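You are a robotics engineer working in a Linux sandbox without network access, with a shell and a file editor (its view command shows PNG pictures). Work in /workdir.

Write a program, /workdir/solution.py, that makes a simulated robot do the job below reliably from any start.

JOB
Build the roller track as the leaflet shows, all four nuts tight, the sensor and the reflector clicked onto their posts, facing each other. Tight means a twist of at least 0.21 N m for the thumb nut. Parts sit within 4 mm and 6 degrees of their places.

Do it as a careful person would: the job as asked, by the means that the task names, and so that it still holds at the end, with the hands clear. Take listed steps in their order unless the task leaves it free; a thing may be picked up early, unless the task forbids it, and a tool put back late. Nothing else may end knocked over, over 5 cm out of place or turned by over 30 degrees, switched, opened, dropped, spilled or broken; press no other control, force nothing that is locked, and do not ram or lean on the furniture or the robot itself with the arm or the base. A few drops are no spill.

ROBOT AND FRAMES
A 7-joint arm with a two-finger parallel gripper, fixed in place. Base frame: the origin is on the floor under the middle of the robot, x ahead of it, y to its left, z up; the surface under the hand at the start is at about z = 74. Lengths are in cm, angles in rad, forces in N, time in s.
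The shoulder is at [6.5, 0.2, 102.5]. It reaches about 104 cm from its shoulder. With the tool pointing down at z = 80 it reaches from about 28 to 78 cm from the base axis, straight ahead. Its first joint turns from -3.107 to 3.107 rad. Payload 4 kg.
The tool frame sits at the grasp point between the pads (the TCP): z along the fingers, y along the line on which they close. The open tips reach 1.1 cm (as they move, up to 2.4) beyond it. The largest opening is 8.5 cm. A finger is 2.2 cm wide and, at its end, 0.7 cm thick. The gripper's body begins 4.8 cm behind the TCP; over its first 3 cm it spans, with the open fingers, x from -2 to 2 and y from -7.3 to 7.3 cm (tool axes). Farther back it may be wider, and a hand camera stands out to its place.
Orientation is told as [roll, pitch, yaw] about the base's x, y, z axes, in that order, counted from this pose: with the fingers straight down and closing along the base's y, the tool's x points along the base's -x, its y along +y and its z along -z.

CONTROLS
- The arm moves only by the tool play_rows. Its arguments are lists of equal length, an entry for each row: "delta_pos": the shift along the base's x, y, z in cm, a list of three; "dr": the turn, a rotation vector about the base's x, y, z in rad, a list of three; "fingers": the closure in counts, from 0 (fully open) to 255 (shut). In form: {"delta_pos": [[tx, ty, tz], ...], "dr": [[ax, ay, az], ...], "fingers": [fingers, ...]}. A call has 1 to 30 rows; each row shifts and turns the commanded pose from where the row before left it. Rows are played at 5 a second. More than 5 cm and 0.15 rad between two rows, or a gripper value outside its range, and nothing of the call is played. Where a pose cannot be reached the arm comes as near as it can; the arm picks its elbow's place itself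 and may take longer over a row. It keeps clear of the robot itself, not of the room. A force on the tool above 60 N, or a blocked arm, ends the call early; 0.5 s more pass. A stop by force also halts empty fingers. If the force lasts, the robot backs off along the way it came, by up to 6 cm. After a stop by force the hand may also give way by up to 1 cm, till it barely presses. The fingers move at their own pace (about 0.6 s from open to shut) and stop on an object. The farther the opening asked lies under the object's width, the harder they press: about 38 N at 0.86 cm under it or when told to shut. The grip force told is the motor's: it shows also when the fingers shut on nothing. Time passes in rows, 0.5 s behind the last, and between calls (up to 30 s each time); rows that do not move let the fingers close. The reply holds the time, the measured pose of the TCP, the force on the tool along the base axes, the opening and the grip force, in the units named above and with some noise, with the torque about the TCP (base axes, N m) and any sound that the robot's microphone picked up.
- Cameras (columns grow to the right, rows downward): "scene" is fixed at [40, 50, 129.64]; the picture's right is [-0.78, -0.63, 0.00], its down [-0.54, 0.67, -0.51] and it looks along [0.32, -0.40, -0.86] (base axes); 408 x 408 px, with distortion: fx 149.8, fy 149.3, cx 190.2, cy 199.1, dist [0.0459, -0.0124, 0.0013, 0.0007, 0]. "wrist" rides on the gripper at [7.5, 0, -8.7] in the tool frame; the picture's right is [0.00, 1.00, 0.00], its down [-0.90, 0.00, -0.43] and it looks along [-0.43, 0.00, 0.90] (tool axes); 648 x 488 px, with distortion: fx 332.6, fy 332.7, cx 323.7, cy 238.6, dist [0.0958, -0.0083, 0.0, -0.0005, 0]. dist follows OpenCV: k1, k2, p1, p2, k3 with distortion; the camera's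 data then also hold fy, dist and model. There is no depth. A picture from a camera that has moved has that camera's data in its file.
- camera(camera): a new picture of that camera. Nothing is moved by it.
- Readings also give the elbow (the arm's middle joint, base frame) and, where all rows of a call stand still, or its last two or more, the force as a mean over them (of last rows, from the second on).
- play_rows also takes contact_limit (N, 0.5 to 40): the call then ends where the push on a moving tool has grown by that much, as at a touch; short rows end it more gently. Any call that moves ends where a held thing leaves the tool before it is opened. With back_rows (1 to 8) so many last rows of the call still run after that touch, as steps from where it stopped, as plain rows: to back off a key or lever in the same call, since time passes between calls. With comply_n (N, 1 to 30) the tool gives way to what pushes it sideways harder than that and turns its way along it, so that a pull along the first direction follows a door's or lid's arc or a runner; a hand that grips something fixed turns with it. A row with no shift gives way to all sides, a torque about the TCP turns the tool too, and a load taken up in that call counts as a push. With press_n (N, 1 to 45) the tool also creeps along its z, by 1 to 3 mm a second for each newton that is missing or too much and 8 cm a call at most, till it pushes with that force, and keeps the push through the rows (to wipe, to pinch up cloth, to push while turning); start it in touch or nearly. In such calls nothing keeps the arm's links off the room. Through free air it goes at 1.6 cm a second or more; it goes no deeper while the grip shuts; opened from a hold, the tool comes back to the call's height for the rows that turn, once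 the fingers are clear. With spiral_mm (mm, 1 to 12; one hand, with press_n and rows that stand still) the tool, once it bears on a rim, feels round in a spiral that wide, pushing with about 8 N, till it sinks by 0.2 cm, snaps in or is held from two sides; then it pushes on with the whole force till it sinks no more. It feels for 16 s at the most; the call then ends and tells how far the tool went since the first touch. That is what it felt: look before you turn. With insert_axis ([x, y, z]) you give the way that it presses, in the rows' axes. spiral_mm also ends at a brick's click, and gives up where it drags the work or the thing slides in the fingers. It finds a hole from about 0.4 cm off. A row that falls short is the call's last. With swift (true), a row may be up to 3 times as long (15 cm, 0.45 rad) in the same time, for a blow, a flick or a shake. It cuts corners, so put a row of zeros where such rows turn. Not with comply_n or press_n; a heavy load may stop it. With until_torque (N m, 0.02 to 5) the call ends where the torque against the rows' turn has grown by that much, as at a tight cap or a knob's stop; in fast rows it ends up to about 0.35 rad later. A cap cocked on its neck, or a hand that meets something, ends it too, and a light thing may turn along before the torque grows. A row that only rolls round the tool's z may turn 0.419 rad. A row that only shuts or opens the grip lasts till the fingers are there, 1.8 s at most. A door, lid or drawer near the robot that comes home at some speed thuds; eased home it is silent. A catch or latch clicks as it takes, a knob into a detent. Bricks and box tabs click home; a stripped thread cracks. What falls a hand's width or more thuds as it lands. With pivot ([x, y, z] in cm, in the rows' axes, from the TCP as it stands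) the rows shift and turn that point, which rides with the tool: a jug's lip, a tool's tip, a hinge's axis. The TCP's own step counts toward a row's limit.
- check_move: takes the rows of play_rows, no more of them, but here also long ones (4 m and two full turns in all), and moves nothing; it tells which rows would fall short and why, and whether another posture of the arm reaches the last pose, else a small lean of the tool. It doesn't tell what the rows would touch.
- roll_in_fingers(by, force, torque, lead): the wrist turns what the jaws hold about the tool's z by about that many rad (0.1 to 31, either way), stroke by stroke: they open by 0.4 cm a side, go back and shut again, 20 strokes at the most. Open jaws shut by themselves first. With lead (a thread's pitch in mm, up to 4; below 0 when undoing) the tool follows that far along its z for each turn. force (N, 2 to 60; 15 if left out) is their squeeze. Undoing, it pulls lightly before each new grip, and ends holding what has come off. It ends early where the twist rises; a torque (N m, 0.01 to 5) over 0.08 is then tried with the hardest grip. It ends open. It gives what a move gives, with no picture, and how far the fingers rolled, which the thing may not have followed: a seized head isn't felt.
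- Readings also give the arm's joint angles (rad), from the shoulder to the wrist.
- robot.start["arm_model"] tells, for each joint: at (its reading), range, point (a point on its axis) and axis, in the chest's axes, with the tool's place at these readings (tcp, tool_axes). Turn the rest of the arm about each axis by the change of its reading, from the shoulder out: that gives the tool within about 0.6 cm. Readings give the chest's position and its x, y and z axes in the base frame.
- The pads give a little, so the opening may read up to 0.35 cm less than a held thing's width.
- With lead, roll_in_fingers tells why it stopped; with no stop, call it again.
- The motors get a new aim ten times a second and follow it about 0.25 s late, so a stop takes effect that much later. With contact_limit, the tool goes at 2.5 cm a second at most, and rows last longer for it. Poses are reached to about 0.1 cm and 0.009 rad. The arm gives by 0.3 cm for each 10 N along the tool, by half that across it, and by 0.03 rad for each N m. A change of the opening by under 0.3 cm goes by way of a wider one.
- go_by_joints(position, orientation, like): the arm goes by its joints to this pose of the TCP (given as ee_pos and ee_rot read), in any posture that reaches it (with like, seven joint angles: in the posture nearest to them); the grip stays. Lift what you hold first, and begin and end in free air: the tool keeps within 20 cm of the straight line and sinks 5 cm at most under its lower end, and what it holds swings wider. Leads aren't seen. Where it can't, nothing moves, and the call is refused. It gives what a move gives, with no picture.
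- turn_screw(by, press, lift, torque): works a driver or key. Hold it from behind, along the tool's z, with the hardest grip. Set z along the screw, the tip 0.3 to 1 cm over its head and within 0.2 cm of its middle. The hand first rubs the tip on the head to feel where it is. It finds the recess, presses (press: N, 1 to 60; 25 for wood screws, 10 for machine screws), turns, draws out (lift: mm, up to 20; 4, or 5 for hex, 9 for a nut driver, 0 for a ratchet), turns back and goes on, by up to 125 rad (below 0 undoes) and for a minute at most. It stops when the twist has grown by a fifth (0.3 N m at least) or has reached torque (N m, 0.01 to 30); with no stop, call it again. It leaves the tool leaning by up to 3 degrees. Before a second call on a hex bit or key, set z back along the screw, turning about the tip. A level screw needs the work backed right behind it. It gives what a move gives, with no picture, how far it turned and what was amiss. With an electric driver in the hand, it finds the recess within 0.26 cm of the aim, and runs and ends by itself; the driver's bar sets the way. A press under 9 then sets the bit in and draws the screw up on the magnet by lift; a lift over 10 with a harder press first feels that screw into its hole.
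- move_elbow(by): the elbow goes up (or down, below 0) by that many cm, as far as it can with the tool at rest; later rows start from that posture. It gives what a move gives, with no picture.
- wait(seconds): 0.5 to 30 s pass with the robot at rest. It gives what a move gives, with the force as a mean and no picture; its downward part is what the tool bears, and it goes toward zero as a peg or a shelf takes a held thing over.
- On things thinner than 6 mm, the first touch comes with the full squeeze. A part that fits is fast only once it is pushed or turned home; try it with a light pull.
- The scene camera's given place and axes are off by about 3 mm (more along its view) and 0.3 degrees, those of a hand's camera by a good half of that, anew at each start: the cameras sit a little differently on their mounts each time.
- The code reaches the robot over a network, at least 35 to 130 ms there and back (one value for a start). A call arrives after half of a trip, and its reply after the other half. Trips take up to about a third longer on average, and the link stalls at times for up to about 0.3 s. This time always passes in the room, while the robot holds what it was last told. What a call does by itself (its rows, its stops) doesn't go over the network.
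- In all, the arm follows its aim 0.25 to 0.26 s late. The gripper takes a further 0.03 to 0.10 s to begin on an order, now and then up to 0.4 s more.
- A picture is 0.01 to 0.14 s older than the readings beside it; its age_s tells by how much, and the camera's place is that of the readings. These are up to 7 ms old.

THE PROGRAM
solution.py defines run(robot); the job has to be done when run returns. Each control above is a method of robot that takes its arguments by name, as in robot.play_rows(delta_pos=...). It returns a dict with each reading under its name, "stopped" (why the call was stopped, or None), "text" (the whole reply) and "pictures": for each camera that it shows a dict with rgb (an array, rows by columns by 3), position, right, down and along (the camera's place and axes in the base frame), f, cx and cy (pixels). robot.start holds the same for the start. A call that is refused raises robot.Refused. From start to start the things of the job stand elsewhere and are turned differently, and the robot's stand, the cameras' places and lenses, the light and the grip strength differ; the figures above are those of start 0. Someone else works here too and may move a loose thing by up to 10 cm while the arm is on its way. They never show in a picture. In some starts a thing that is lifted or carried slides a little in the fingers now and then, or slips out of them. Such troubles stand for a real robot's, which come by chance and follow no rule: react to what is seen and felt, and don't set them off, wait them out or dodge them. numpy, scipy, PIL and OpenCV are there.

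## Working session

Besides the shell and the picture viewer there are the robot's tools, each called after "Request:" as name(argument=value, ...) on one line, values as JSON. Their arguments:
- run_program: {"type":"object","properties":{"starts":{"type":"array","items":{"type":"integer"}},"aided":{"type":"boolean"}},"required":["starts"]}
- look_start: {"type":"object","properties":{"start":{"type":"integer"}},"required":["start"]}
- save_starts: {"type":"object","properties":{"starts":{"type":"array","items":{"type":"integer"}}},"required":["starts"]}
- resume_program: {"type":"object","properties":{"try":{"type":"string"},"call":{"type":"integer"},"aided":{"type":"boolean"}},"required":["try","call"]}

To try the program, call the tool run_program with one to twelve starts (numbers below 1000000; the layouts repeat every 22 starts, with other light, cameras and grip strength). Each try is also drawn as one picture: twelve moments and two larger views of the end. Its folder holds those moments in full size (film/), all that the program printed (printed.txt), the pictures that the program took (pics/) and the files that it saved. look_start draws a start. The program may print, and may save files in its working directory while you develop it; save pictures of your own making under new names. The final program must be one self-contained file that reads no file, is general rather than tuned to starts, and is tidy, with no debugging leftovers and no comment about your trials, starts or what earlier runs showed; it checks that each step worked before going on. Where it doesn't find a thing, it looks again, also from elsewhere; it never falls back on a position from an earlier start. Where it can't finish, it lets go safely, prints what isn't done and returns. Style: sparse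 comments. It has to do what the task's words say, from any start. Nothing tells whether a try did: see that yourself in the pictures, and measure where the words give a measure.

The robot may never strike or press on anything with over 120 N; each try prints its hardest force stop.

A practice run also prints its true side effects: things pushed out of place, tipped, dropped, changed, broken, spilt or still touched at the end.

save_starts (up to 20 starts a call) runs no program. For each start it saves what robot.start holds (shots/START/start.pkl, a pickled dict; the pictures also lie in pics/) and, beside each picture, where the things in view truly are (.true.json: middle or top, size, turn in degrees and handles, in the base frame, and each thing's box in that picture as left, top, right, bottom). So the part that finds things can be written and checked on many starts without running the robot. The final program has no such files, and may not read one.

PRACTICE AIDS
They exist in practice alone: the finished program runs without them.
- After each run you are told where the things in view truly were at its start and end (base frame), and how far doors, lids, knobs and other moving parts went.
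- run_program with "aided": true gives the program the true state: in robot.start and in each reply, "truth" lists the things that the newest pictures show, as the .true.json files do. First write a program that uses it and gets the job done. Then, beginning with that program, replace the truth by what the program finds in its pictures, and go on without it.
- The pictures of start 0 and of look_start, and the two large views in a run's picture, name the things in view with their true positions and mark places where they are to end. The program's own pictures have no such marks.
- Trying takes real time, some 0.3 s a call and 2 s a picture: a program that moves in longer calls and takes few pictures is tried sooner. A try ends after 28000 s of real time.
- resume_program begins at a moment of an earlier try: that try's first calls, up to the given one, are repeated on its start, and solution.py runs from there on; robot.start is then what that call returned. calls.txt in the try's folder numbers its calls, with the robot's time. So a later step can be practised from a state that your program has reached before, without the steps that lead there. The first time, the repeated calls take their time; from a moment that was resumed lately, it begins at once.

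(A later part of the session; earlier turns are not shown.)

```bash
cd /workdir && cat src/d_arm.py src/e_planner.py
```

```text
# ---------------------------------------------------------------- the arm

SHOULDER = np.array([6.0, 0.0, 102.48])
UPPER_ARM, FOREARM, HAND = 42.08, 31.43, 30.95
STRETCH = 72.8
DOWN = turn(x=pi)


class Mishap(Exception):
    """A step did not go as planned, and may be tried again."""


class Impasse(Exception):
    """The job cannot be finished."""


def posed(position, rotation):
    """Stacks of poses from positions and a scipy rotation."""
    poses = np.tile(np.eye(4), (len(position), 1, 1))
    poses[:, :3, 3], poses[:, :3, :3] = position, rotation.as_matrix()
    return poses


def wrists(poses):
    """The wrist centres seen from the shoulder, and the least and most radius that is easy at their heights."""
    wrist = poses[:, :3, 3] - HAND * poses[:, :3, 2] - SHOULDER
    squares = np.array([26, FOREARM, STRETCH])[:, None] ** 2 - (wrist[:, 2] - np.array([0, 41.6, 0])[:, None]) ** 2
    folded, upright, stretched = np.sqrt(np.maximum(squares, 0))
    return wrist, np.maximum(folded, 5 + upright), stretched


def joints(poses):
    """Joint angles with the elbow up."""
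    wrist = wrists(poses)[0]
    swing = np.arctan2(wrist[:, 1], wrist[:, 0])
    elbow = np.arccos(np.clip(((wrist ** 2).sum(axis=1) - UPPER_ARM ** 2 - FOREARM ** 2) / (2 * UPPER_ARM * FOREARM), -1, 1))
    lift = np.arctan2(norm(wrist[:, :2], axis=1), wrist[:, 2])
    lift -= np.arctan2(FOREARM * np.sin(elbow), UPPER_ARM + FOREARM * np.cos(elbow))
    hand = Rotation.from_euler('YZ', np.c_[-lift - elbow, -swing]).as_matrix() @ poses[:, :3, :3] * (-1, -1, 1)
    return np.c_[swing, lift, 0 * lift, elbow, -np.arctan2(hand[:, 1, 2], hand[:, 0, 2]),
                 np.arccos(np.clip(hand[:, 2, 2], -1, 1)), -np.arctan2(hand[:, 2, 1], -hand[:, 2, 0])]


def strain(poses):
    """How awkward each tool pose is for the arm; infinite where it is out of reach."""
    wrist, least, most = wrists(poses)
    radius, angles = norm(wrist[:, :2], axis=1), abs(joints(poses))
    within = (least < radius) & (radius < most) & (angles[:, 4:] < (1.5, 1.95, 2.75)).all(axis=1) & (angles[:, 5] > 0.25)
    return np.where(within, ramp(radius - most, -2, 0) + ramp(angles[:, 6], 2, 2.75) + 0.05 * angles[:, 6], np.inf)


def pulled_into_reach(poses):
    wrist, least, most = wrists(poses)
    radius = norm(wrist[:, :2], axis=1)
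    poses = poses.copy()
    poses[:, :2, 3] += wrist[:, :2] * (np.clip(radius, least + 0.01, most - 0.01) / radius - 1)[:, None]
    return poses


def polar(pose):
    """Azimuth, radius, height, lean (two numbers) and spin of a tool pose."""
    offset = pose[:3, 3] - SHOULDER
    local = turn(z=-heading(offset)) @ pose
    lean = np.cross(-Z, local[:3, 2])
    lean *= np.arccos(np.clip(-local[2, 2], -1, 1)) / max(norm(lean), 1e-9)
    last_joint = joints(pose[None])[0, 6]
    spin = last_joint + wrap(heading((turn(*-lean) @ local)[:, 0]) - last_joint)
    return np.array([heading(offset), norm(offset[:2]), pose[2, 3], lean[0], lean[1], spin])


def from_polar(azimuth, radius, height, lean_x=0, lean_y=0, spin=0):
    return shift(*SHOULDER[:2], height) @ turn(z=azimuth) @ shift(radius) @ turn(lean_x, lean_y) @ turn(z=spin) @ DOWN


def view_over(point, aside):
    """A tool pose from which the camera sees the bench round the point."""
    azimuth, radius = polar(shift(*point))[:2]
    return from_polar(azimuth + aside / radius, radius, point[2] + 22, 0, -0.44 * ramp(radius, 35, 55))


def between(start, end, shares):
    spins = Rotation.from_rotvec(np.outer(shares, rotation_vector(end @ inv(start))))
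    return posed(start[:3, 3] + np.outer(shares, (end - start)[:3, 3]), spins * Rotation.from_matrix(start[:3, :3]))


def line(start, end, step):
    """Poses on the straight way, at most a step apart."""
    count = int(max(norm((end - start)[:3, 3]), norm(rotation_vector(end @ inv(start))) / 0.03) / step) + 1
    return between(start, end, np.arange(1, count + 1) / count)


def finger_counts(width):
    return int(np.clip(round(30 * (8.5 - width)), 0, 255))


class Arm:
    def __init__(self, robot):
        self.robot, self.fingers, self.sounds = robot, 0, ''
        self.note(robot.start)

    def note(self, reply):
        self.reply, self.width = reply, reply['grip_width']
        self.sounds += str(reply.get('heard') or '')
        self.tool = posed([reply['ee_pos']], Rotation.from_euler('xyz', reply['ee_rot']))[0] @ turn(y=pi)
        return reply

    def play(self, poses, **options):
        """One row for each pose, counted from the measured pose. Returns why it was stopped, or None."""
        path = np.concatenate([[self.tool], poses])
        shifts = np.diff(path[:, :3, 3], axis=0)
        turns = Rotation.from_matrix(path[1:, :3, :3] @ path[:-1, :3, :3].transpose(0, 2, 1)).as_rotvec()
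        for k in range(0, len(shifts), 30):
            rows = shifts[k:k + 30].tolist()
            self.note(self.robot.play_rows(delta_pos=rows, dr=turns[k:k + 30].tolist(),
                                           fingers=[self.fingers] * len(rows), **options))
            if self.reply['stopped']:
                break
        return self.reply['stopped']

    def follow(self, poses, step=4.5, **options):
        return self.play(np.concatenate([line(a, b, step) for a, b in zip([self.tool, *poses], poses)]), **options)

    def move(self, goal, step=4.5, **options):
        return self.follow([goal], step, **options)

    def feel(self, goal, force=4.0, step=0.2):
        """Goes slowly towards the goal; tells whether it touched something."""
        return bool(self.move(goal, step, contact_limit=force))

    def settle(self, goal, points=np.zeros((1, 3)), tolerance=0.07):
        """Corrects the pose until these points, in tool axes, are where the goal puts them."""
        for share in (1, 1, 0.6, 0.5, 0.5, 0.4, 0.4, 0.4):
            miss = apply(self.tool, points) - apply(goal, points)
            if norm(miss * (1, 1, 0.5), axis=1).max() < tolerance and norm(rotation_vector(goal @ inv(self.tool))) < 0.012:
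                return
            self.move(between(self.tool, goal, [share])[0], 2)

    def rise(self, height, step=4.5):
        self.follow(pulled_into_reach(line(self.tool, shift(z=height) @ self.tool, step)), 4.9)

    def open_to(self, width):
        self.fingers = finger_counts(width)
        self.play([self.tool])

    def wind_to(self, angle):
        """Turns the tool about its axis until the last joint reads about this angle."""
        way = self.reply['joint angles'][6] - angle
        self.play([self.tool @ turn(z=part) for part in np.linspace(0, way, int(abs(way) / 0.14) + 2)[1:]])

    def has_reached(self, goal):
        return norm((self.tool - goal)[:3, 3]) < 1.5 and norm(rotation_vector(goal @ inv(self.tool))) < 0.1

    def take_posture(self):
        """Brings the arm into its elbow-up posture."""
        azimuth = polar(self.tool)[0]
        for radius, height, aside in ((52, 112, 0), (56, 114, -0.5), (56, 114, 0.5), (45, 104, 0), (60, 122, 0)):
            goal = from_polar(azimuth + aside, radius, height, 0, -0.38)
            angles = Rotation.from_matrix((goal @ turn(y=pi))[:3, :3]).as_euler('xyz')
            try:
                return self.note(self.robot.go_by_joints(position=goal[:3, 3].tolist(), orientation=angles.tolist(),
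                                                         like=joints(goal[None])[0].tolist()))
            except self.robot.Refused:
                continue
        raise Mishap('the arm cannot take its working posture')

    def mind_elbow(self):
        if abs(self.reply['joint angles'][2]) > 0.9:
            self.note(self.robot.move_elbow(by=20))


# ---------------------------------------------------------------- planning

Grasp = namedtuple('Grasp', 'cost pick hold width opening')
Grasp.__doc__ = 'pick and hold: the tool in the axes of the part as it lies, and as it is set down.'


def filled(corners, count):
    """Points on all lines between these corners."""
    pairs = np.array(list(itertools.combinations(corners, 2)))
    return np.concatenate([pairs[:, 0] + s * (pairs[:, 1] - pairs[:, 0]) for s in np.linspace(0, 1, count)])


@functools.lru_cache(None)
def hand_points(opening):
    """Points on the finger ends, and on the rest of the hand with its camera, in tool axes."""
    pieces = gripper_pieces(opening)
    camera = np.array(list(itertools.product((3, 10), (-4, 4), (-7.5, -12))))
    wrist = np.array(list(itertools.product((-4.6, 4.6), (-4.6, 4.6), (-13, -31))))
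    ends, rest = pieces[0:2] + pieces[4:6], pieces[2:4] + pieces[6:8] + [camera, wrist]
    return tuple(np.unique(np.concatenate([filled(p, 5) for p in part]).round(2), axis=0) for part in (ends, rest))


def tip_corners(width):
    return np.array(list(itertools.product((-1.1, 1.1), (-width / 2 - 0.7, width / 2 + 0.7), [finger_reach(width)])))


def spread_over(poses, points):
    return points @ poses[:, :3, :3].transpose(0, 2, 1) + poses[:, None, :3, 3]


class Relief:
    """The heights of the known things, as a map of the bench."""
    CELL, SIZE = 0.2, 1200

    def __init__(self, things, bench):
        self.bench = bench
        heights = np.full((self.SIZE, self.SIZE), bench - 0.5, np.float32)
        hulls = [apply(thing.pose, solid.corners) for thing in things for solid in thing.shape.bulk]
        for corners in sorted(hulls, key=lambda corners: corners[:, 2].max()):
            cv2.fillConvexPoly(heights, cv2.convexHull(self.cells(corners)), corners[:, 2].max())
        self.widened = {0: heights}

    def cells(self, points):
        return np.clip(points[..., :2] / self.CELL + (self.SIZE + 1) / 2, 0, self.SIZE - 1).astype(np.int32)

    def clearance(self, points, margin):
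        """How far the lowest of the points (last but one axis) stays over the things, widened by the margin."""
        if margin not in self.widened:
            size = 2 * round(margin / self.CELL) + 1
            self.widened[margin] = cv2.dilate(self.widened[0], cv2.getStructuringElement(cv2.MORPH_ELLIPSE, (size, size)))
        cells = self.cells(points)
        return (points[..., 2] - self.widened[margin][cells[..., 1], cells[..., 0]]).min(axis=-1)


def hand_cost(poses, width, opening, relief):
    """How awkward and how tight each pose is for a hand that grips or lets go there."""
    cost = strain(poses)
    within = np.isfinite(cost)
    gap = spread_over(poses[within], tip_corners(width))[..., 2].min(axis=1) - relief.bench
    cost[within] += np.where(gap < 0.05, np.inf, 2 * ramp(gap, 0.35, 0))
    ends, rest = hand_points(round(opening, 1))
    ends = ends + (finger_reach(width) - finger_reach(opening)) * Z
    for points, over, penalties in ((ends, 0.2, (np.inf, 3, 1, 0.3)), (rest, 0.5, (np.inf, np.inf, 2, 1))):
        within = np.isfinite(cost)
        points = spread_over(poses[within], points)
        for margin, penalty in zip((0, 0.2, 0.6, 1.2), penalties):
            cost[within] += np.where(relief.clearance(points, margin) < over, penalty, 0)
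    return cost


def grasp_family(shape, final):
    """Height of the grip on the part, depths of the tips past it, offsets along it, yaws, most pitch, most roll.

    A final grasp is fit to mount the part; the others only serve to lay it elsewhere.
    """
    if shape in ROLLERS:
        if final:
            return 0, (0.95, 0.7), both_ways(1, 2, 3.5), (0, pi), 0.6, 0.5
        return 0, (0.95, 0.7, 0.45, 0.25, 0, -0.3), both_ways(2, 4, 6), (0, pi), 1, 0.5
    if shape is STOP:
        return 1.7, (0.9,), both_ways(1, 2, 3.5), (0, pi), 0.5 if final else 0.8, 0 if final else 0.2
    if shape is RAIL:
        if final:
            return 0.3, (0.6, 0.3), (2.5, 3.5, 4.5), (0, pi), 0.5, 0
        return 0.3, (0.6, 0.3), both_ways(2, 4, 6, 8), (0, pi), 0.8, 0.4
    if shape is NUT:
        return 0.2, (0.65, 0.35, 0.1), (0,), np.arange(24) * pi / 12, 0.1 if final else 1, 0
    if final:
        return 0.9, (0.9,), (0,), (pi / 2, -pi / 2), 0.5, 0
    return 0.9, (0.9,), (0,), (pi / 2, -pi / 2, 0, pi), 0.8, 0.3


def grasps(thing, final, relief):
    """The ways to pick the thing up, the best first."""
    shape = thing.shape
    height, depths, offsets, yaws, most_pitch, most_roll = grasp_family(shape, final)
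    pitches = [p for p in both_ways(0.03, 0.06, 0.1, 0.15, 0.22, *np.arange(3, 11) / 10) if abs(p) <= most_pitch]
    rolls = [r for r in both_ways(0.1, 0.2, 0.3, 0.4, 0.5) if abs(r) <= most_roll]
    depth, offset, roll, pitch = np.array(list(itertools.product(depths, offsets, rolls, pitches))).T
    base = 4 * abs(pitch) + 0.4 * (abs(offset) - min(np.abs(offsets))) + 4 * (depths[0] - depth)
    base += abs(roll) * (4 if shape in ROLLERS else 15)
    if shape in ROLLERS:
        base[depth * np.cos(pitch) + 1.1 * abs(np.sin(pitch)) < 0.25 + 0.4 * (depth < 0.2)] = np.inf
    own = Relief([thing], 0)
    found = {}
    for yaw in yaws:
        across = apply(turn(z=-yaw), shape.corners)[:, 1]
        width = 2.8 if shape is NUT else round(np.ptp(across), 1)
        grip = np.c_[offset, 0 * offset + (across.min() + across.max()) / 2, 0 * offset + height]
        picks, holds = (turn(z=yaw) @ posed(grip, Rotation.from_euler('XY', np.c_[r, pitch])) @ DOWN
                        @ posed(np.outer(depth - finger_reach(width), Z), Rotation.identity()) for r in (roll, 0 * roll))
        poses = thing.pose @ picks
        lowest = spread_over(poses, tip_corners(width))[..., 2].min(axis=1)
        rough = np.where(lowest > relief.bench + 0.05, base + strain(poses), np.inf)
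        order = np.argsort(rough)[:min(np.isfinite(rough).sum(), 400)]
        order = order[own.clearance(spread_over(poses[order], hand_points(width)[1]), 0) > 0.2]
        for slack, penalty in ((1.5, 0), (0.9, 0.8)) + (() if final else ((0.45, 4),)):
            cost = base[order] + penalty + hand_cost(poses[order], width, width + slack, relief)
            for price, k in zip(cost, order):
                kind = round(4 * yaw * shape.symmetry / (2 * pi)) % 4, depth[k], offset[k], pitch[k]
                if price < (found[kind].cost if kind in found else np.inf):
                    found[kind] = Grasp(price, picks[k], holds[k], width, width + slack)
    return sorted(found.values(), key=lambda grasp: grasp.cost)[:200]


def alike(shape, goal):
    """The poses in which a part sits just as it does in this one."""
    return [goal @ turn(z=2 * pi * k / shape.symmetry) for k in range(shape.symmetry)]


def seatings(shape, goal):
    """The poses in which a part can be mounted; a rail has the play to go on a little tilted."""
    tilts = both_ways(0.035, 0.065) if shape is RAIL else [0]
    return [pose @ turn(x=tilt) for tilt in tilts for pose in alike(shape, goal)]


def best_transfer(options, goals, relief):
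    """The cheapest (cost, grasp, goal) with which the hand can also let go at a goal, or None."""
    found = []
    for width in {grasp.width for grasp in options}:
        some = [grasp for grasp in options if grasp.width == width]
        holds, base = np.array([grasp.hold for grasp in some]), np.array([grasp.cost for grasp in some])
        for goal in goals:
            cost = base + hand_cost(goal @ holds, width, width + RELEASE, relief) + 200 * abs(goal[2, 1])
            found.append((cost.min(), some[cost.argmin()], goal))
    return min((entry for entry in found if entry[0] < np.inf), key=lambda entry: entry[0], default=None)


def route(start, goal, points, relief):
    """Poses that lead these points (tool axes) from start to goal, no higher than the things on the way ask."""
    a, b = polar(start), polar(goal)
    count = int(max(abs(b - a) * (0.25 * max(a[1], b[1]), 0.25, 0, 9, 9, 9))) + 2
    share = np.linspace(0, 1, count)[:, None]
    plans = []
    for pull in (0, 6, 12):
        rows = a + share * (b - a)
        rows[:, 1] -= pull * np.sin(pi * share[:, 0]) * ramp(rows[:, 1], 45, 60)
        poses = pulled_into_reach(np.array([from_polar(*row) for row in rows]))
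        floor = poses[:, 2, 3] + 1.5 - relief.clearance(spread_over(poses, points), 2.0)
        plans.append((max(floor.max(), min(a[2], b[2])), pull, poses))
    cruise, _, poses = min(plans, key=lambda plan: plan[0] + 0.2 * plan[1])
    poses[:, 2, 3] = np.maximum(np.linspace(a[2], b[2], count), cruise)
    legs = line(start, poses[0], 4), poses, poses[[-1, -1]], line(poses[-1], goal, 4)
    return pulled_into_reach(np.concatenate(legs))
```

```bash
cd /workdir && cat src/f_bench.py
```

```text
# ---------------------------------------------------------------- finding and moving things

class Bench:
    """What is known of the things on the bench, and the ways to look at them and to move them."""

    def __init__(self, robot):
        self.robot, self.arm = robot, Arm(robot)
        self.lens = Lens(inv(self.arm.tool) @ camera_pose(robot.start['pictures']['wrist']))
        self.table = Tabletop(74.0)
        self.frame, self.frame_in_doubt, self.built = None, False, []
        self.stand, self.rack, self.loose, self.snags = [], [], [], []
        self.held = self.grasp = self.home = None
        self.survey_variants = itertools.cycle(((0, 0), (0.25, 4), (-0.25, 8)))

    def fixed(self):
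        if self.frame is None:
            return []
        return [self.frame] + self.stand + [Thing(place.shape, self.frame.pose @ place.pose) for place in self.built]

    def others(self, thing=None):
        return self.fixed() + [other for other in self.loose if other is not thing]

    def relief(self, without=None):
        return Relief(self.others(without) + self.rack + self.snags, self.table.height)

    def look(self):
        return Picture(self.robot.camera(camera='wrist')['pictures']['wrist'], self.lens, self.arm.width)

    def travel(self, goal, opening=None):
        arm = self.arm
        points = list(hand_points(round(max(arm.width, opening or 0), 1)))
        if self.held:
            points.append(apply(self.held.pose, self.held.shape.edges[::5, :3]))
        if opening:
            arm.fingers = finger_counts(opening)
        for _ in range(2):
            way = route(arm.tool, goal, np.vstack(points), self.relief())
            stopped = arm.follow(way)
            self.check_hold()
            if stopped:
                raise Mishap(f'the arm was stopped on its way: {stopped}')
            if arm.has_reached(way[-1]):
                return arm.mind_elbow()
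            arm.rise(15)
            arm.take_posture()
        raise Mishap('the arm falls short of its goal')

    def look_from(self, pose):
        self.travel(pose, 8.5)
        return self.look()

    # -- the scene as a whole

    def frame_views(self):
        azimuth, radius = polar(self.frame.pose)[:2]
        return [self.look_from(from_polar(azimuth, radius, self.table.height + 23.5, spin=spin) @ shift(2))
                for spin in (-2.3, -0.8, 0.8, 2.3)]

    def fit_frame(self, pictures, way, **options):
        return fit(FRAME, self.frame.pose, pictures, (way, way, 0, 0, 0, way / 30), self.others()[1:], **options)

    def find_frame(self):
        """Finds the frame; the first time, also learns from it how the camera sits on the hand."""
        former = self.frame
        for height, azimuths in ((112, (0.5, 0, -0.5)), (112, (-0.9, -1.5)), (112, (0.9, 1.5)),
                                 (104, (1.2, 0.7, 0.25)), (104, (-0.25, -0.7, -1.2))):
            pictures = [self.look_from(from_polar(azimuth, 56, height, 0, -0.38)) for azimuth in azimuths]
            centre = from_polar(np.mean(azimuths), 56, height)[:3, 3]
            for found in detect(FRAME, 1, pictures, [], self.table, centre, 60):
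                self.frame = Thing(FRAME, shift(z=self.table.height - found.place[2]) @ found.pose)
                error = (former is None) * np.array([0.15, 0.15, 0.15, 0.003, 0.003, 0.003])
                self.frame = self.fit_frame(pictures + self.frame_views(), 0.3, mount_spread=error)
                if self.frame.quality > 0.45:
                    self.lens.margin = 7
                    return
                self.frame = former
                if former is None:
                    self.lens.mount = np.eye(4)
        raise Mishap('the frame was not found')

    def measure_frame(self):
        """Measures the frame anew, and searches for it if it has gone. Returns the pictures."""
        pictures = self.frame_views()
        found = self.fit_frame(pictures, 0.5)
        if found.quality > NO_FIT:
            self.frame = found
        else:
            self.find_frame()
            pictures = self.frame_views()
        self.frame_in_doubt = False
        return pictures

    def check_frame(self, picture):
        still, moved = self.fit_frame([picture], 0.05), self.fit_frame([picture], 0.5)
        if moved.quality > still.quality + 0.08 and norm(moved.pose - still.pose) > 0.2:
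            self.measure_frame()

    def survey(self):
        """Looks over the whole bench and finds all parts that are not built in yet."""
        aside, lower = next(self.survey_variants)
        azimuth, asides = polar(self.frame.pose)[0] + aside, np.array((0.9, 0.3, -0.3, -0.9))
        views = [from_polar(azimuth + aside, 48, 110 - lower) for aside in asides]
        views += [from_polar(azimuth - aside, 65, 113 - lower, 0, -0.44) for aside in asides]
        self.take_stock([self.look_from(view) for view in views])

    def take_stock(self, pictures):
        table, centre, self.loose = self.table, self.frame.place, []
        self.stand = self.stand or detect_stand(pictures, self.fixed(), table, centre)
        table.trace(pictures, self.fixed())
        for shape in (RAIL, STOP, STEEL, BRAKE, SENSOR, REFLECTOR, NUT):
            count = sum(place.shape is shape and place not in self.built for place in PLACES)
            if count:
                self.loose += detect(shape, count, pictures, self.others(), table, centre, 70)
        self.rack = self.rack or detect_rack(pictures, self.others(), table)
        table.note_bare(pictures, self.others())

    # -- single things

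    def replace(self, thing, found):
        self.loose = [found if other is thing else other for other in self.loose if found or other is not thing]
        return found

    def inspect(self, thing, grasp):
        """Measures the thing from close by. If it has moved, notes where to and returns None."""
        shape, others = thing.shape, self.others(thing)
        picture = self.look_from(thing.pose @ grasp.pick @ shift(z=-11 - 0.5 * shape.corners[:, 0].max()))
        guesses = shape.guesses_at(thing.pose, self.table.height)
        found = refit(shape, [thing.pose] if shape in ROLLERS else guesses, [picture], others, slack=0.6)
        if shape in ROLLERS:
            found = check_height(found, picture, others, self.table.height)
        if found.quality < 0.45:
            pictures = [self.look_from(view_over(thing.place, aside)) for aside in (7, -7)]
            nearby = detect(shape, 1, pictures, others, self.table, thing.place, 22)
            found = max([refit(shape, guesses, pictures, others)] + nearby, key=merit)
        if found.quality < GOOD_FIT or norm(found.place - thing.place) > 3:
            self.replace(thing, found if found.quality >= GOOD_FIT else None)
            return None
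        if shape in OPTICS:
            thing = self.replace(thing, found)
            found = self.find_window(found, picture)
        return self.replace(thing, found)

    def find_window(self, thing, picture):
        """Tells the front of the sensor or reflector from its back."""
        views = np.array([thing.pose @ turn(z=yaw + aside) @ turn(y=lean) @ DOWN @ shift(z=-13)
                          for yaw in (pi / 2, -pi / 2) for aside in (0, 0.6, -0.6) for lean in (0.3, 0.1)])
        views = pulled_into_reach(views)
        for view in views[np.argsort(strain(views))]:
            side = facing(thing, picture)
            if side:
                pose = thing.pose @ turn(z=pi * (side < 0))
                return refit(thing.shape, [pose], [picture], self.others(thing), slack=0.3)
            picture = self.look_from(view)
        raise Mishap(f'the front of the {thing.shape.name} cannot be seen')

    def pick(self, thing, grasp):
        arm, shape = self.arm, thing.shape
        tips = apply(thing.pose @ grasp.pick, tip_corners(grasp.opening))
        over = shift(z=thing.place[2] + shape.corners[:, 2].max() + 1.0 - tips[:, 2].min())
        self.travel(over @ thing.pose @ grasp.pick, grasp.opening)
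        picture, others = self.look(), self.others(thing)
        found = fit(shape, thing.pose, [picture], 0.3 * shape.leeway(thing.pose), others)
        if shape in ROLLERS:
            found = check_height(found, picture, others, self.table.height)
        if found.quality > POOR_FIT:
            self.replace(thing, found)
        if found.quality <= POOR_FIT or norm(found.place - thing.place) > 0.8:
            raise Mishap(f'the {shape.name} is not where it was')
        thing = found
        goal = thing.pose @ grasp.pick
        arm.settle(pulled_into_reach((over @ goal)[None])[0], tolerance=0.12)
        if not arm.feel(goal, step=0.3):
            arm.settle(goal, tolerance=0.1)
        elif arm.tool[2, 3] - goal[2, 3] < 0.5:
            arm.open_to(grasp.width + 0.3)
            arm.feel(goal)
        else:
            self.note_snag(grasp.opening)
            raise Mishap(f'something is in the way of the fingers at the {shape.name}')
        arm.open_to(0)
        if not -0.45 < arm.width - grasp.width < 0.7:
            if arm.width > grasp.width:
                self.note_snag(arm.width, 0.5)
            arm.open_to(grasp.opening)
            raise Mishap(f'the fingers missed the {shape.name}')
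        miss = (inv(arm.tool) @ goal)[:3, 3]
        self.held, self.grasp, self.home = Thing(shape, shift(miss[0], 0, miss[2]) @ inv(grasp.hold)), grasp, thing
        self.replace(thing, None)
        arm.rise(3, 1.5)
        self.check_hold()

    def note_snag(self, opening, over=0.0):
        self.snags += [Thing(SNAG, shift(*tip + over * Z)) for tip in apply(self.arm.tool, tip_corners(opening))]

    def check_hold(self):
        if self.held and self.arm.width < self.grasp.width - 1:
            shape, self.held = self.held.shape, None
            self.loose.append(self.home)
            raise Mishap(f'the {shape.name} slipped out of the fingers')

    def gauge(self):
        """Measures how the part sits in the fingers. Returns the picture."""
        picture, held = self.look(), self.held
        closing = abs(held.pose[1, :3])
        spread = np.r_[0.5 - 0.42 * closing, 0.01 + 0.06 * closing]
        found = fit(held.shape, picture.tool @ held.pose, [picture], spread)
        if found.quality > 0.3:
            pose = inv(picture.tool) @ found.pose
            moved, sight = pose[:3, 3] - held.place, held.place - self.lens.on_tool[:3, 3]
            depth = sight * (moved @ sight) / (sight @ sight)
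            if held.shape in SMALL_PARTS and norm(moved - depth) < 0.18 and norm(depth) < 0.55:
                pose[:3, 3] -= depth  # the grip tells a small part's distance better than the picture
            self.held = Thing(held.shape, pose, found.quality)
        return picture

    def holding_at(self, pose, lift=0.0):
        """The tool pose that holds the part this far over that pose."""
        return shift(z=lift) @ pose @ inv(self.held.pose)

    def release(self):
        self.held = None
        self.arm.open_to(self.grasp.width + RELEASE)

    def let_go(self):
        self.release()
        self.arm.rise(4, 1)

    def put_down(self, pose):
        shape = self.held.shape
        self.travel(self.holding_at(pose, 2.5))
        self.gauge()
        self.arm.move(self.holding_at(pose, 1.2))
        self.arm.feel(self.holding_at(pose, -0.8), 3)
        self.loose.append(Thing(shape, pose))
        self.let_go()

    def resting_poses(self, thing, goal):
        """Free poses on the bench within easy reach, the handiest first."""
        shape, relief = thing.shape, self.relief(thing)
        bare = self.table.bare
        spots = bare[(bare[:, :2] % 2 == 0).all(axis=1) & (norm(bare - self.frame.place, axis=1) < 58)]
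        radii = norm(spots[:, :2] - SHOULDER[:2], axis=1)
        rest = -shape.corners[:, 2].min()
        turns = np.arange(-6, 6) * pi / 6 if shape is not NUT else [0]
        spots, turns = np.repeat(spots[(radii > 36) & (radii < 68)], len(turns), axis=0), np.array(turns)
        turns = np.resize(turns, len(spots))
        yaws = turns + np.arctan2(spots[:, 1], spots[:, 0] - SHOULDER[0]) + heading(goal[:2, 0]) - polar(goal)[0]
        poses = posed(spots + rest * Z, Rotation.from_rotvec(np.outer(yaws, Z)))
        half = shape.corners.max(axis=0) + (1.5, 1.5, 0)
        outline = spread_over(poses, filled(half * [(1, 1, 0), (1, -1, 0), (-1, -1, 0), (-1, 1, 0)], 9) - rest * Z)
        free = relief.clearance(outline, 2.0) > 0
        free[free] = KDTree(bare).query(outline[free])[0].max(axis=1) < 0.8
        order = np.argsort(norm(spots - thing.place, axis=1) + 6 * abs(turns))
        chosen = []
        for pose in poses[order[free[order]]]:
            if all(norm(pose[:3, 3] - other[:3, 3]) > 5 or pose[:3, 0] @ other[:3, 0] < 0.8 for other in chosen):
                chosen.append(pose)
                yield pose

    def plan(self, thing, goals):
        """(cost, grasp, goal) for mounting the thing at once, or None."""
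        relief = self.relief(thing)
        return best_transfer(grasps(thing, True, relief), goals, relief)

    def restage(self, thing, goals):
        """Lays the thing down where it can be gripped for mounting."""
        relief = self.relief(thing)
        options = grasps(thing, False, relief)
        for pose in itertools.islice(self.resting_poses(thing, goals[0]), 40 if options else 0):
            first = best_transfer(options, alike(thing.shape, pose), relief)
            if first and best_transfer(grasps(Thing(thing.shape, pose), True, relief), goals, relief):
                self.pick(thing, first[1])
                return self.put_down(first[2])
        self.snags = []
        raise Mishap(f'no way was found to grip the {thing.shape.name}')

    def choose(self, shape, goals):
        """The handiest loose thing of this shape, with a grasp that fits it."""
        choices = []
        for thing in self.loose:
            if thing.shape is shape:
                cost, grasp, _ = self.plan(thing, goals) or (None, None, None)
                if grasp is None:
                    grasp = (grasps(thing, False, self.relief(thing)) + [Grasp(20, DOWN, DOWN, 0, 0)])[0]
                    cost = 20 + grasp.cost
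                choices.append((cost, thing, grasp))
        if not choices:
            raise Mishap(f'no {shape.name} is in sight')
        return min(choices, key=lambda choice: choice[0])[1:]

    def fetch(self, place):
        """Takes up a part for this place. Returns its pose there, in frame axes."""
        goals = seatings(place.shape, self.frame.pose @ place.pose)
        for _ in range(4):
            thing = self.inspect(*self.choose(place.shape, goals))
            plan = thing and self.plan(thing, goals)
            if plan:
                self.pick(thing, plan[1])
                return inv(self.frame.pose) @ plan[2]
            if thing:
                self.restage(thing, goals)
        raise Mishap(f'no {place.shape.name} could be gripped for mounting')
```

```bash
cd /workdir && cat src/g_job.py; cat tools/tail.py; cat tools/t_plan.py; cat tools/t_mover.py
```

```text
# ---------------------------------------------------------------- the job

class Job(Bench):
    def align(self, place, pose):
        """Holds the part just over its entry, measuring it and the frame in one picture. Returns its pose when home."""
        self.travel(self.holding_at(self.frame.pose @ pose, place.entry + 1.8))
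        picture = self.gauge()
        others = self.others()[1:] + [Thing(place.shape, picture.tool @ self.held.pose)]
        frame = fit(FRAME, self.frame.pose, [picture], (0.1, 0.1, 0, 0, 0, 0.003), others)
        if frame.quality < NO_FIT:
            self.frame_in_doubt = True
            raise Mishap('the frame is not where it was')
        home = (frame if frame.quality > POOR_FIT else self.frame).pose @ pose
        self.hover(place, home)
        return home

    def hover(self, place, home):
        ends = np.outer((-0.7, 0.7), X) * place.shape.corners[:, 0].max()
        self.arm.settle(self.holding_at(home, place.entry + 0.6), apply(self.held.pose, ends))
        self.check_hold()

    def gap(self, home):
        return apply(self.arm.tool, self.held.place)[2] - home[2, 3]

    def lower(self, home, gap, force=4):
        touched = self.arm.feel(self.holding_at(home, gap), force)
        self.check_hold()
        return touched

    def search(self, force):
        """Feels round in a spiral until the part sinks, then pushes it down."""
        self.arm.play([self.arm.tool], press_n=force, spiral_mm=3, insert_axis=[0, 0, -1])
        self.check_hold()

    def lay_in(self, place, home):
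        """Lowers the part into its seat. Where it catches, tries a little along its length, then in a spiral."""
        touched = self.lower(home, -0.7)
        for along in () if place.shape is RAIL else (0.25, -0.25, 0):
            if self.gap(home) > place.entry - 0.55:
                self.hover(place, home @ shift(along))
                touched = self.lower(home @ shift(along), -0.7)
        for _ in range(2):
            if self.gap(home) > 0.5:
                self.search(9)
        return touched and self.gap(home) < 0.5

    def click_on(self, place, home):
        self.arm.sounds = ''
        self.lower(home, 0.3)
        self.search(20)
        return 'snap' in self.arm.sounds.split('pop')[-1]

    def start_nut(self, place, home):
        self.lower(home, 0.4, 3)
        self.search(6)
        return 0.25 < self.gap(home) < 1.1

    def screw_down(self, place, home):
        """Rolls the nut down until, twice more, it stands still under clearly more than the twist asked for."""
        arm, grip, gap = self.arm, self.held.place * Z, self.gap(home)
        rolled = stops = 0
        self.release()
        for _ in range(16):
            arm.wind_to(1.2)
            nut = home[:3, 3] + max(gap - rolled / (2 * pi) * PITCH / 10, 0) * Z
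            arm.settle(shift(*nut - apply(arm.tool, grip)) @ arm.tool, tolerance=0.1)
            torque = TIGHT * (1.45 if rolled < 50 else 1.2)
            reply = arm.note(self.robot.roll_in_fingers(by=15 if rolled < 35 else 4, force=15, torque=torque, lead=PITCH))
            stroke, why = reply.get('fingers rolled', 0), reply['stopped'] or ''
            if 'nothing' in why:
                raise Mishap('the nut has come off its stud')
            rolled += stroke
            stops = stops + 1 if 'twist' in why and stroke < 0.5 else 0
            if stops >= 2 and rolled > 25:
                return arm.wind_to(0)
        raise Impasse(f'{place.name} does not get tight')

    def seen_at(self, place, pictures):
        home = self.frame.pose @ place.pose
        others = [other for other in self.others() if norm(other.place - home[:3, 3]) > 0.1]
        found = fit(place.shape, home, pictures, (0.15, 0.1, 0.1, 0, 0.01, 0.01), others)
        if place.shape in OPTICS and sum(facing(found, picture) for picture in pictures) < 0:
            return False
        return found.quality > POOR_FIT

    def mount(self, place):
        seat = {NUT: self.start_nut, SENSOR: self.click_on, REFLECTOR: self.click_on}.get(place.shape, self.lay_in)
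        pose = self.fetch(place)
        for _ in range(4):
            home = self.align(place, pose)
            if seat(place, home):
                break
        else:
            raise Mishap('it does not go into its place')
        if place.shape is NUT:
            self.screw_down(place, home)
        self.let_go()
        picture = self.look_from(self.arm.tool @ shift(z=-8))
        self.check_frame(picture)
        if not (self.seen_at(place, [picture]) or self.seen_at(place, self.measure_frame())):
            raise Mishap('it is not seen in its place')
        self.built.append(place)

    def make_safe(self):
        """Lays down what the hand holds, and lifts the hand clear."""
        self.arm.rise(4, 1)
        self.check_hold()
        if self.held:
            self.put_down(self.home.pose)

    def complete(self, place):
        for attempt in range(8):
            try:
                if attempt:
                    self.make_safe()
                if self.frame_in_doubt or attempt % 3 == 2:
                    self.measure_frame()
                if not any(thing.shape is place.shape for thing in self.loose):
                    self.survey()
                return self.mount(place)
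            except (Mishap, self.robot.Refused) as mishap:
                print(f'{place.name}: {mishap}')
        raise Impasse(f'gave up on {place.name}')

    def review(self):
        """Looks the whole track over, and strikes off what is not in its place."""
        pictures = self.measure_frame()
        self.built = [place for place in self.built if self.seen_at(place, pictures)]

    def build(self):
        self.arm.take_posture()
        self.find_frame()
        for _ in range(2):
            for place in PLACES:
                if place not in self.built:
                    self.complete(place)
            self.review()
            if len(self.built) == len(PLACES):
                return


def run(robot):
    job = Job(robot)
    try:
        job.build()
    except (Impasse, Mishap, robot.Refused) as trouble:
        print(trouble)
    for _ in range(3):
        with contextlib.suppress(Mishap, robot.Refused):
            job.make_safe()
            break
    missing = [place.name for place in PLACES if place not in job.built]
    print('Not done: ' + ', '.join(missing) if missing else 'The roller track is built.')


# ---- debug tail (development only)
import pickle, time, sys, traceback, os
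_LOG = open('log.txt', 'w'); _state = {'t': 0, 'truth': None, 'n': 0, 'pics': []}
def _log(*a): print('%7.1f' % _state['t'], *a, file=_LOG, flush=True)
_r = lambda v, k=2: np.round(v, k).tolist()
class _Robot:
    def __init__(s, r): s._r = r; s.start = r.start; s.Refused = r.Refused; s.n = 0; _state['truth'] = r.start.get('truth')
    def __getattr__(s, name):
        f = getattr(s._r, name)
        def g(**k):
            s.n += 1
            try: o = f(**k)
            except s.Refused as e: _log('  REFUSED', name, e); raise
            _state['t'] = o.get('time', _state['t'])
            if name == 'camera':
                _state['truth'] = o.get('truth'); _state['data'] = o['pictures']['wrist']
            else:
                opts = {a: b for a, b in k.items() if a not in ('delta_pos', 'dr', 'fingers', 'position', 'orientation', 'like')}
                extra = {a: b for a, b in o.items() if a not in ('stopped', 'text', 'time', 'ee_pos', 'ee_rot', 'force', 'moment', 'grip_width', 'finger_force', 'joint angles', 'elbow', 'chest position', 'chest axes', 'pictures', 'truth', 'mean force') and not a.startswith(('stopped in', 'joints allow')) and 'joints allow' not in a}
                d = _r(np.sum(k['delta_pos'], axis=0)) + [len(k['delta_pos'])] if 'delta_pos' in k else ''
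                _log('   .%d' % s.n, name[:9], d, opts or '', o['ee_pos'], 'F', o['force'], 'Mz', o['moment'][2], 'w', o['grip_width'], 'j3/7', o['joint angles'][2], o['joint angles'][6], (o['stopped'] or '').replace('the force on the tool changed by as much as was asked; the commanded pose now lies on the row\'s line, as far along as the tool got', 'TOUCH')[:250], extra or '')
            return o
        return g
def _true(shape, place):
    T = [t for t in _state['truth'] or [] if t['name'] == {'frame': 'track frame', 'roller rack': 'roller rest'}.get(shape.name, shape.name)]
    if not T: return ''
    t = min(T, key=lambda t: norm(np.array(t['centre']) - place)); c = np.array(t['centre'], float)
    if shape is SENSOR: c = c + apply(turn(z=np.radians(t['yaw'])), np.array([0, -.33, 0]))
    if shape is FRAME: c[2] = 74
    return 'err %s yaw %s tilt %s' % (_r(place - c), t['yaw'], t['tilt'])
_fit = fit
def fit(shape, pose, pictures, spread, others=(), mount_spread=(0,) * 6):
    t = _fit(shape, pose, pictures, spread, others, mount_spread)
    who = sys._getframe(1).f_code.co_name
    if who == 'fit_frame': who = sys._getframe(2).f_code.co_name
    if who not in ('refit', '<genexpr>'):
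        _log('  fit', who, shape.name, 'pic', [p.number for p in pictures], 'q %.2f' % t.quality, _r(t.place), 'moved', _r(apply(inv(pose), t.place)), _r(rotation_vector(inv(pose) @ t.pose), 3), _true(shape, t.place))
    if len(pictures) <= 7 and who not in ('refit', '<genexpr>'):
        pickle.dump(dict(who=who, shape=shape.name, pose=pose, found=t.pose, spread=spread, pics=[p.number for p in pictures], others=[(o.shape.name, o.pose) for o in others], mount=pictures[0].lens.mount, t=_state['t']), _FITS); _FITS.flush()
    return t
_FITS = open('fits.pkl', 'wb'); _PICS = open('pics.pkl', 'wb')
_look = Bench.look
def _look2(self):
    p = _look(self); p.number = _state['n']; _state['n'] += 1
    d = dict(_state['data']); d['rgb'] = cv2.imencode('.jpg', np.ascontiguousarray(d['rgb'][..., ::-1]), [cv2.IMWRITE_JPEG_QUALITY, 97, cv2.IMWRITE_JPEG_SAMPLING_FACTOR, cv2.IMWRITE_JPEG_SAMPLING_FACTOR_444])[1]
    pickle.dump(dict(data=d, width=self.arm.width, truth=_state['truth'], t=_state['t'], lens=dict(self.lens.__dict__), known=[(o.shape.name, o.pose) for o in self.others()]), _PICS); _PICS.flush()
    _log('  pic', p.number); return p
Bench.look = _look2
def _trace(cls, name, show):
    f = getattr(cls, name)
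    def g(self, *a, **k):
        try: o = f(self, *a, **k)
        except Mishap as e:
            if not hasattr(e, 'seen'): e.seen = 1; _log('!!', name, e)
            raise
        if show: _log('>', name, show(self, o, *a, **k))
        return o
    setattr(cls, name, g)
_th = lambda t: '%s q%.2f %s yaw %.0f %s' % (t.shape.name, t.quality, _r(t.place), np.degrees(heading(t.pose[:3, 0])), _true(t.shape, t.place))
_trace(Bench, 'survey', lambda s, o, *a: ''.join('\n          ' + _th(t) for t in s.stand + s.rack + s.loose))
_trace(Bench, 'find_frame', lambda s, o: _th(s.frame) + str((_r(s.lens.mount[:3, 3]), _r(rotation_vector(s.lens.mount), 3))))
_trace(Bench, 'inspect', lambda s, o, *a: _th(o) if o else 'q0.00 MOVED')
_trace(Bench, 'pick', lambda s, o, t, g: 'cost %.1f opening %.1f hold %s %s' % (g.cost, g.opening, _r(s.held.place), _r(polar(t.pose @ g.pick)[1:])))
_trace(Bench, 'put_down', lambda s, o, p: _r(p[:3, 3]))
_trace(Bench, 'travel', None)
for _n in ('lay_in', 'click_on', 'start_nut'): _trace(Job, _n, lambda s, o, p, g: '%s gap %s %s' % (o, s.held and round(s.gap(g), 2), s.arm.sounds))
def _nut(s):
    if not _state['truth']: return ''
    T = [t for t in s.robot._r.camera(camera='wrist')['truth'] if t['name'] == 'thumb nut']
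    return [(t['yaw'], t['centre'][2]) for t in T if norm(np.array(t['centre']) - s.arm.tool[:3, 3]) < 4]
_trace(Job, 'mount', lambda s, o, p: '======== ' + p.name)
_run = run
def run(robot):
    try: _run(_Robot(robot))
    except Exception: _log(traceback.format_exc()); print(traceback.format_exc()[-700:])
from lib import *
from base1 import ik
def layout(s):
    t=[json.load(open(f'shots/{s}/pics/000_{c}.true.json'))['things'] for c in('scene','wrist')]
    return [tthing(x) for x in max(t,key=len) if x['name'] in SH_]
def goals(F):
    P=F.pose; q=turn(z=pi/2)
    G=[(BRAKE if k==4 else STEEL,P@shift(x,0,4.75)@q) for k,x in enumerate(SLOTS)]+[(STOP,P@shift(STOP_SLOT,0,5.7)@q)]
    G+=[(RAIL,P@shift(-1.4,y,6.45)) for y in(9,-9)]+[(NUT,P@shift(x,y,8.42)) for y in(9,-9) for x in STUDS]
    return G+[(REFLECTOR,P@shift(.6,-12.4,8.9)),(SENSOR,P@shift(.6,12.4,8.9))]
if __name__=='__main__':
  p=from_polar(.3,60,90,.3,-.2,2.); print(polar(p).round(2),joints(p[None]).round(2),ik(p[:3,3],p[:3,:3])[0].round(2))
  for n in eval(sys.argv[1]):
    T=layout(n); F=[t for t in T if t.shape is FRAME][0]; loose=[t for t in T if t is not F]; built=[F]; o=''; t0=time.time()
    for sh,g in goals(F):
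        res=[]
        for t in loose:
            if t.shape is sh:
                R=Relief(built+[u for u in loose if u is not t],74); G=grasps(t,True,R); b=best_transfer(G,seatings(sh,g),R)
                res.append((b[0] if b else 99,t,b,R))
        if not res: o+=' --'; built.append(Thing(sh,g)); continue
        c,t,b,R=min(res,key=lambda r:r[0])
        if b: o+=' %s%.1f'%(sh.name.split()[-1][:2],c)
        else:
            G=grasps(t,False,R); o+=' [%s r%.0f %s]'%(sh.name.split()[-1][:3],polar(t.pose)[1],'%.1f'%G[0].cost if G else 'NONE')
        loose.remove(t); built.append(Thing(sh,g))
    print(n,'%.0fs'%(time.time()-t0),o,flush=True)
# t_mover.py LAYOUTS N : moves the part about to be fetched to random free spots, and asks the planner
from runlib import *
LAY=pickle.load(open('/workdir/view/layouts.pkl','rb'))
class Fake(Job):
    def __init__(s,d):
        T=[Thing(SHN[a],b) for a,b in d['things']]
        s.frame=[t for t in T if t.shape is FRAME][0]; s.stand=[t for t in T if t.shape is STAND]; s.rack=[t for t in T if t.shape is RACK]
        s.loose=[t for t in T if t.shape not in(FRAME,STAND,RACK)]; s.built=[]; s.snags=[]; s.held=None
        s.table=Tabletop(74.); s.table.sides=d['sides']; s.table.bare=d['bare']; s.log=[]
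    def pick(s,t,g): s.log.append(('pick',g.cost))
    def put_down(s,p): s.log.append(('put',p))
def footprint(t,grow=0):
    P=[]
    for so in t.shape.bulk:
        h=so.half+grow; P.append(so.centre*(1,1,0)+filled(h*[(1,1,0),(1,-1,0),(-1,-1,0),(-1,1,0)],30))
    return apply(t.pose,np.vstack(P))
def moved(J,t,rng,gap):
    R=J.relief(t)
    for _ in range(200):
        r=rng.uniform(3,10); a=rng.uniform(0,2*pi); rest=-t.shape.corners[:,2].min()
        p=shift(t.place[0]+r*np.cos(a),t.place[1]+r*np.sin(a),74+rest)@turn(z=heading(t.pose[:,0])+rng.uniform(-.5,.5))
        u=Thing(t.shape,p); f=footprint(u); f[:,2]=74
        F=J.frame; loc=apply(inv(F.pose),f)
        if R.clearance(f,gap)>0 and J.table.depth(f).min()>0 and not ((abs(loc[:,0])<16.4)&(abs(loc[:,1])<10)).any(): return u
if __name__=='__main__':
  rng=np.random.default_rng(int(sys.argv[3]) if len(sys.argv)>3 else 0); tot={}; bad=[]
  for n in eval(sys.argv[1]):
    if n not in LAY: continue
    J=Fake(LAY[n]); o=''
    for place in PLACES:
        goals=seatings(place.shape,J.frame.pose@place.pose)
        try: t,_=J.choose(place.shape,goals)
        except Mishap: J.built.append(place); continue
        for k in range(int(sys.argv[2])):
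            u=moved(J,t,rng,.4)
            if u is None: continue
            J.replace(t,u); J.log=[]
            if J.plan(u,goals): res='direct'
            else:
                try: J.restage(u,goals); res='restage'
                except Mishap: res='NONE'; o+=' [%s r%.0f]'%(place.name,polar(u.pose)[1]); bad.append((n,PLACES.index(place),u.pose,[(x.shape.name,x.pose) for x in J.loose if x is not u]))
            J.replace(u,t); key=place.shape.name; tot.setdefault(key,{}).setdefault(res,0); tot[key][res]+=1
        J.replace(t,None); J.built.append(place)
    print(n,o,flush=True)
  print(tot); pickle.dump(bad,open('/workdir/view/bad%s.pkl'%sys.argv[3],'wb'))
```

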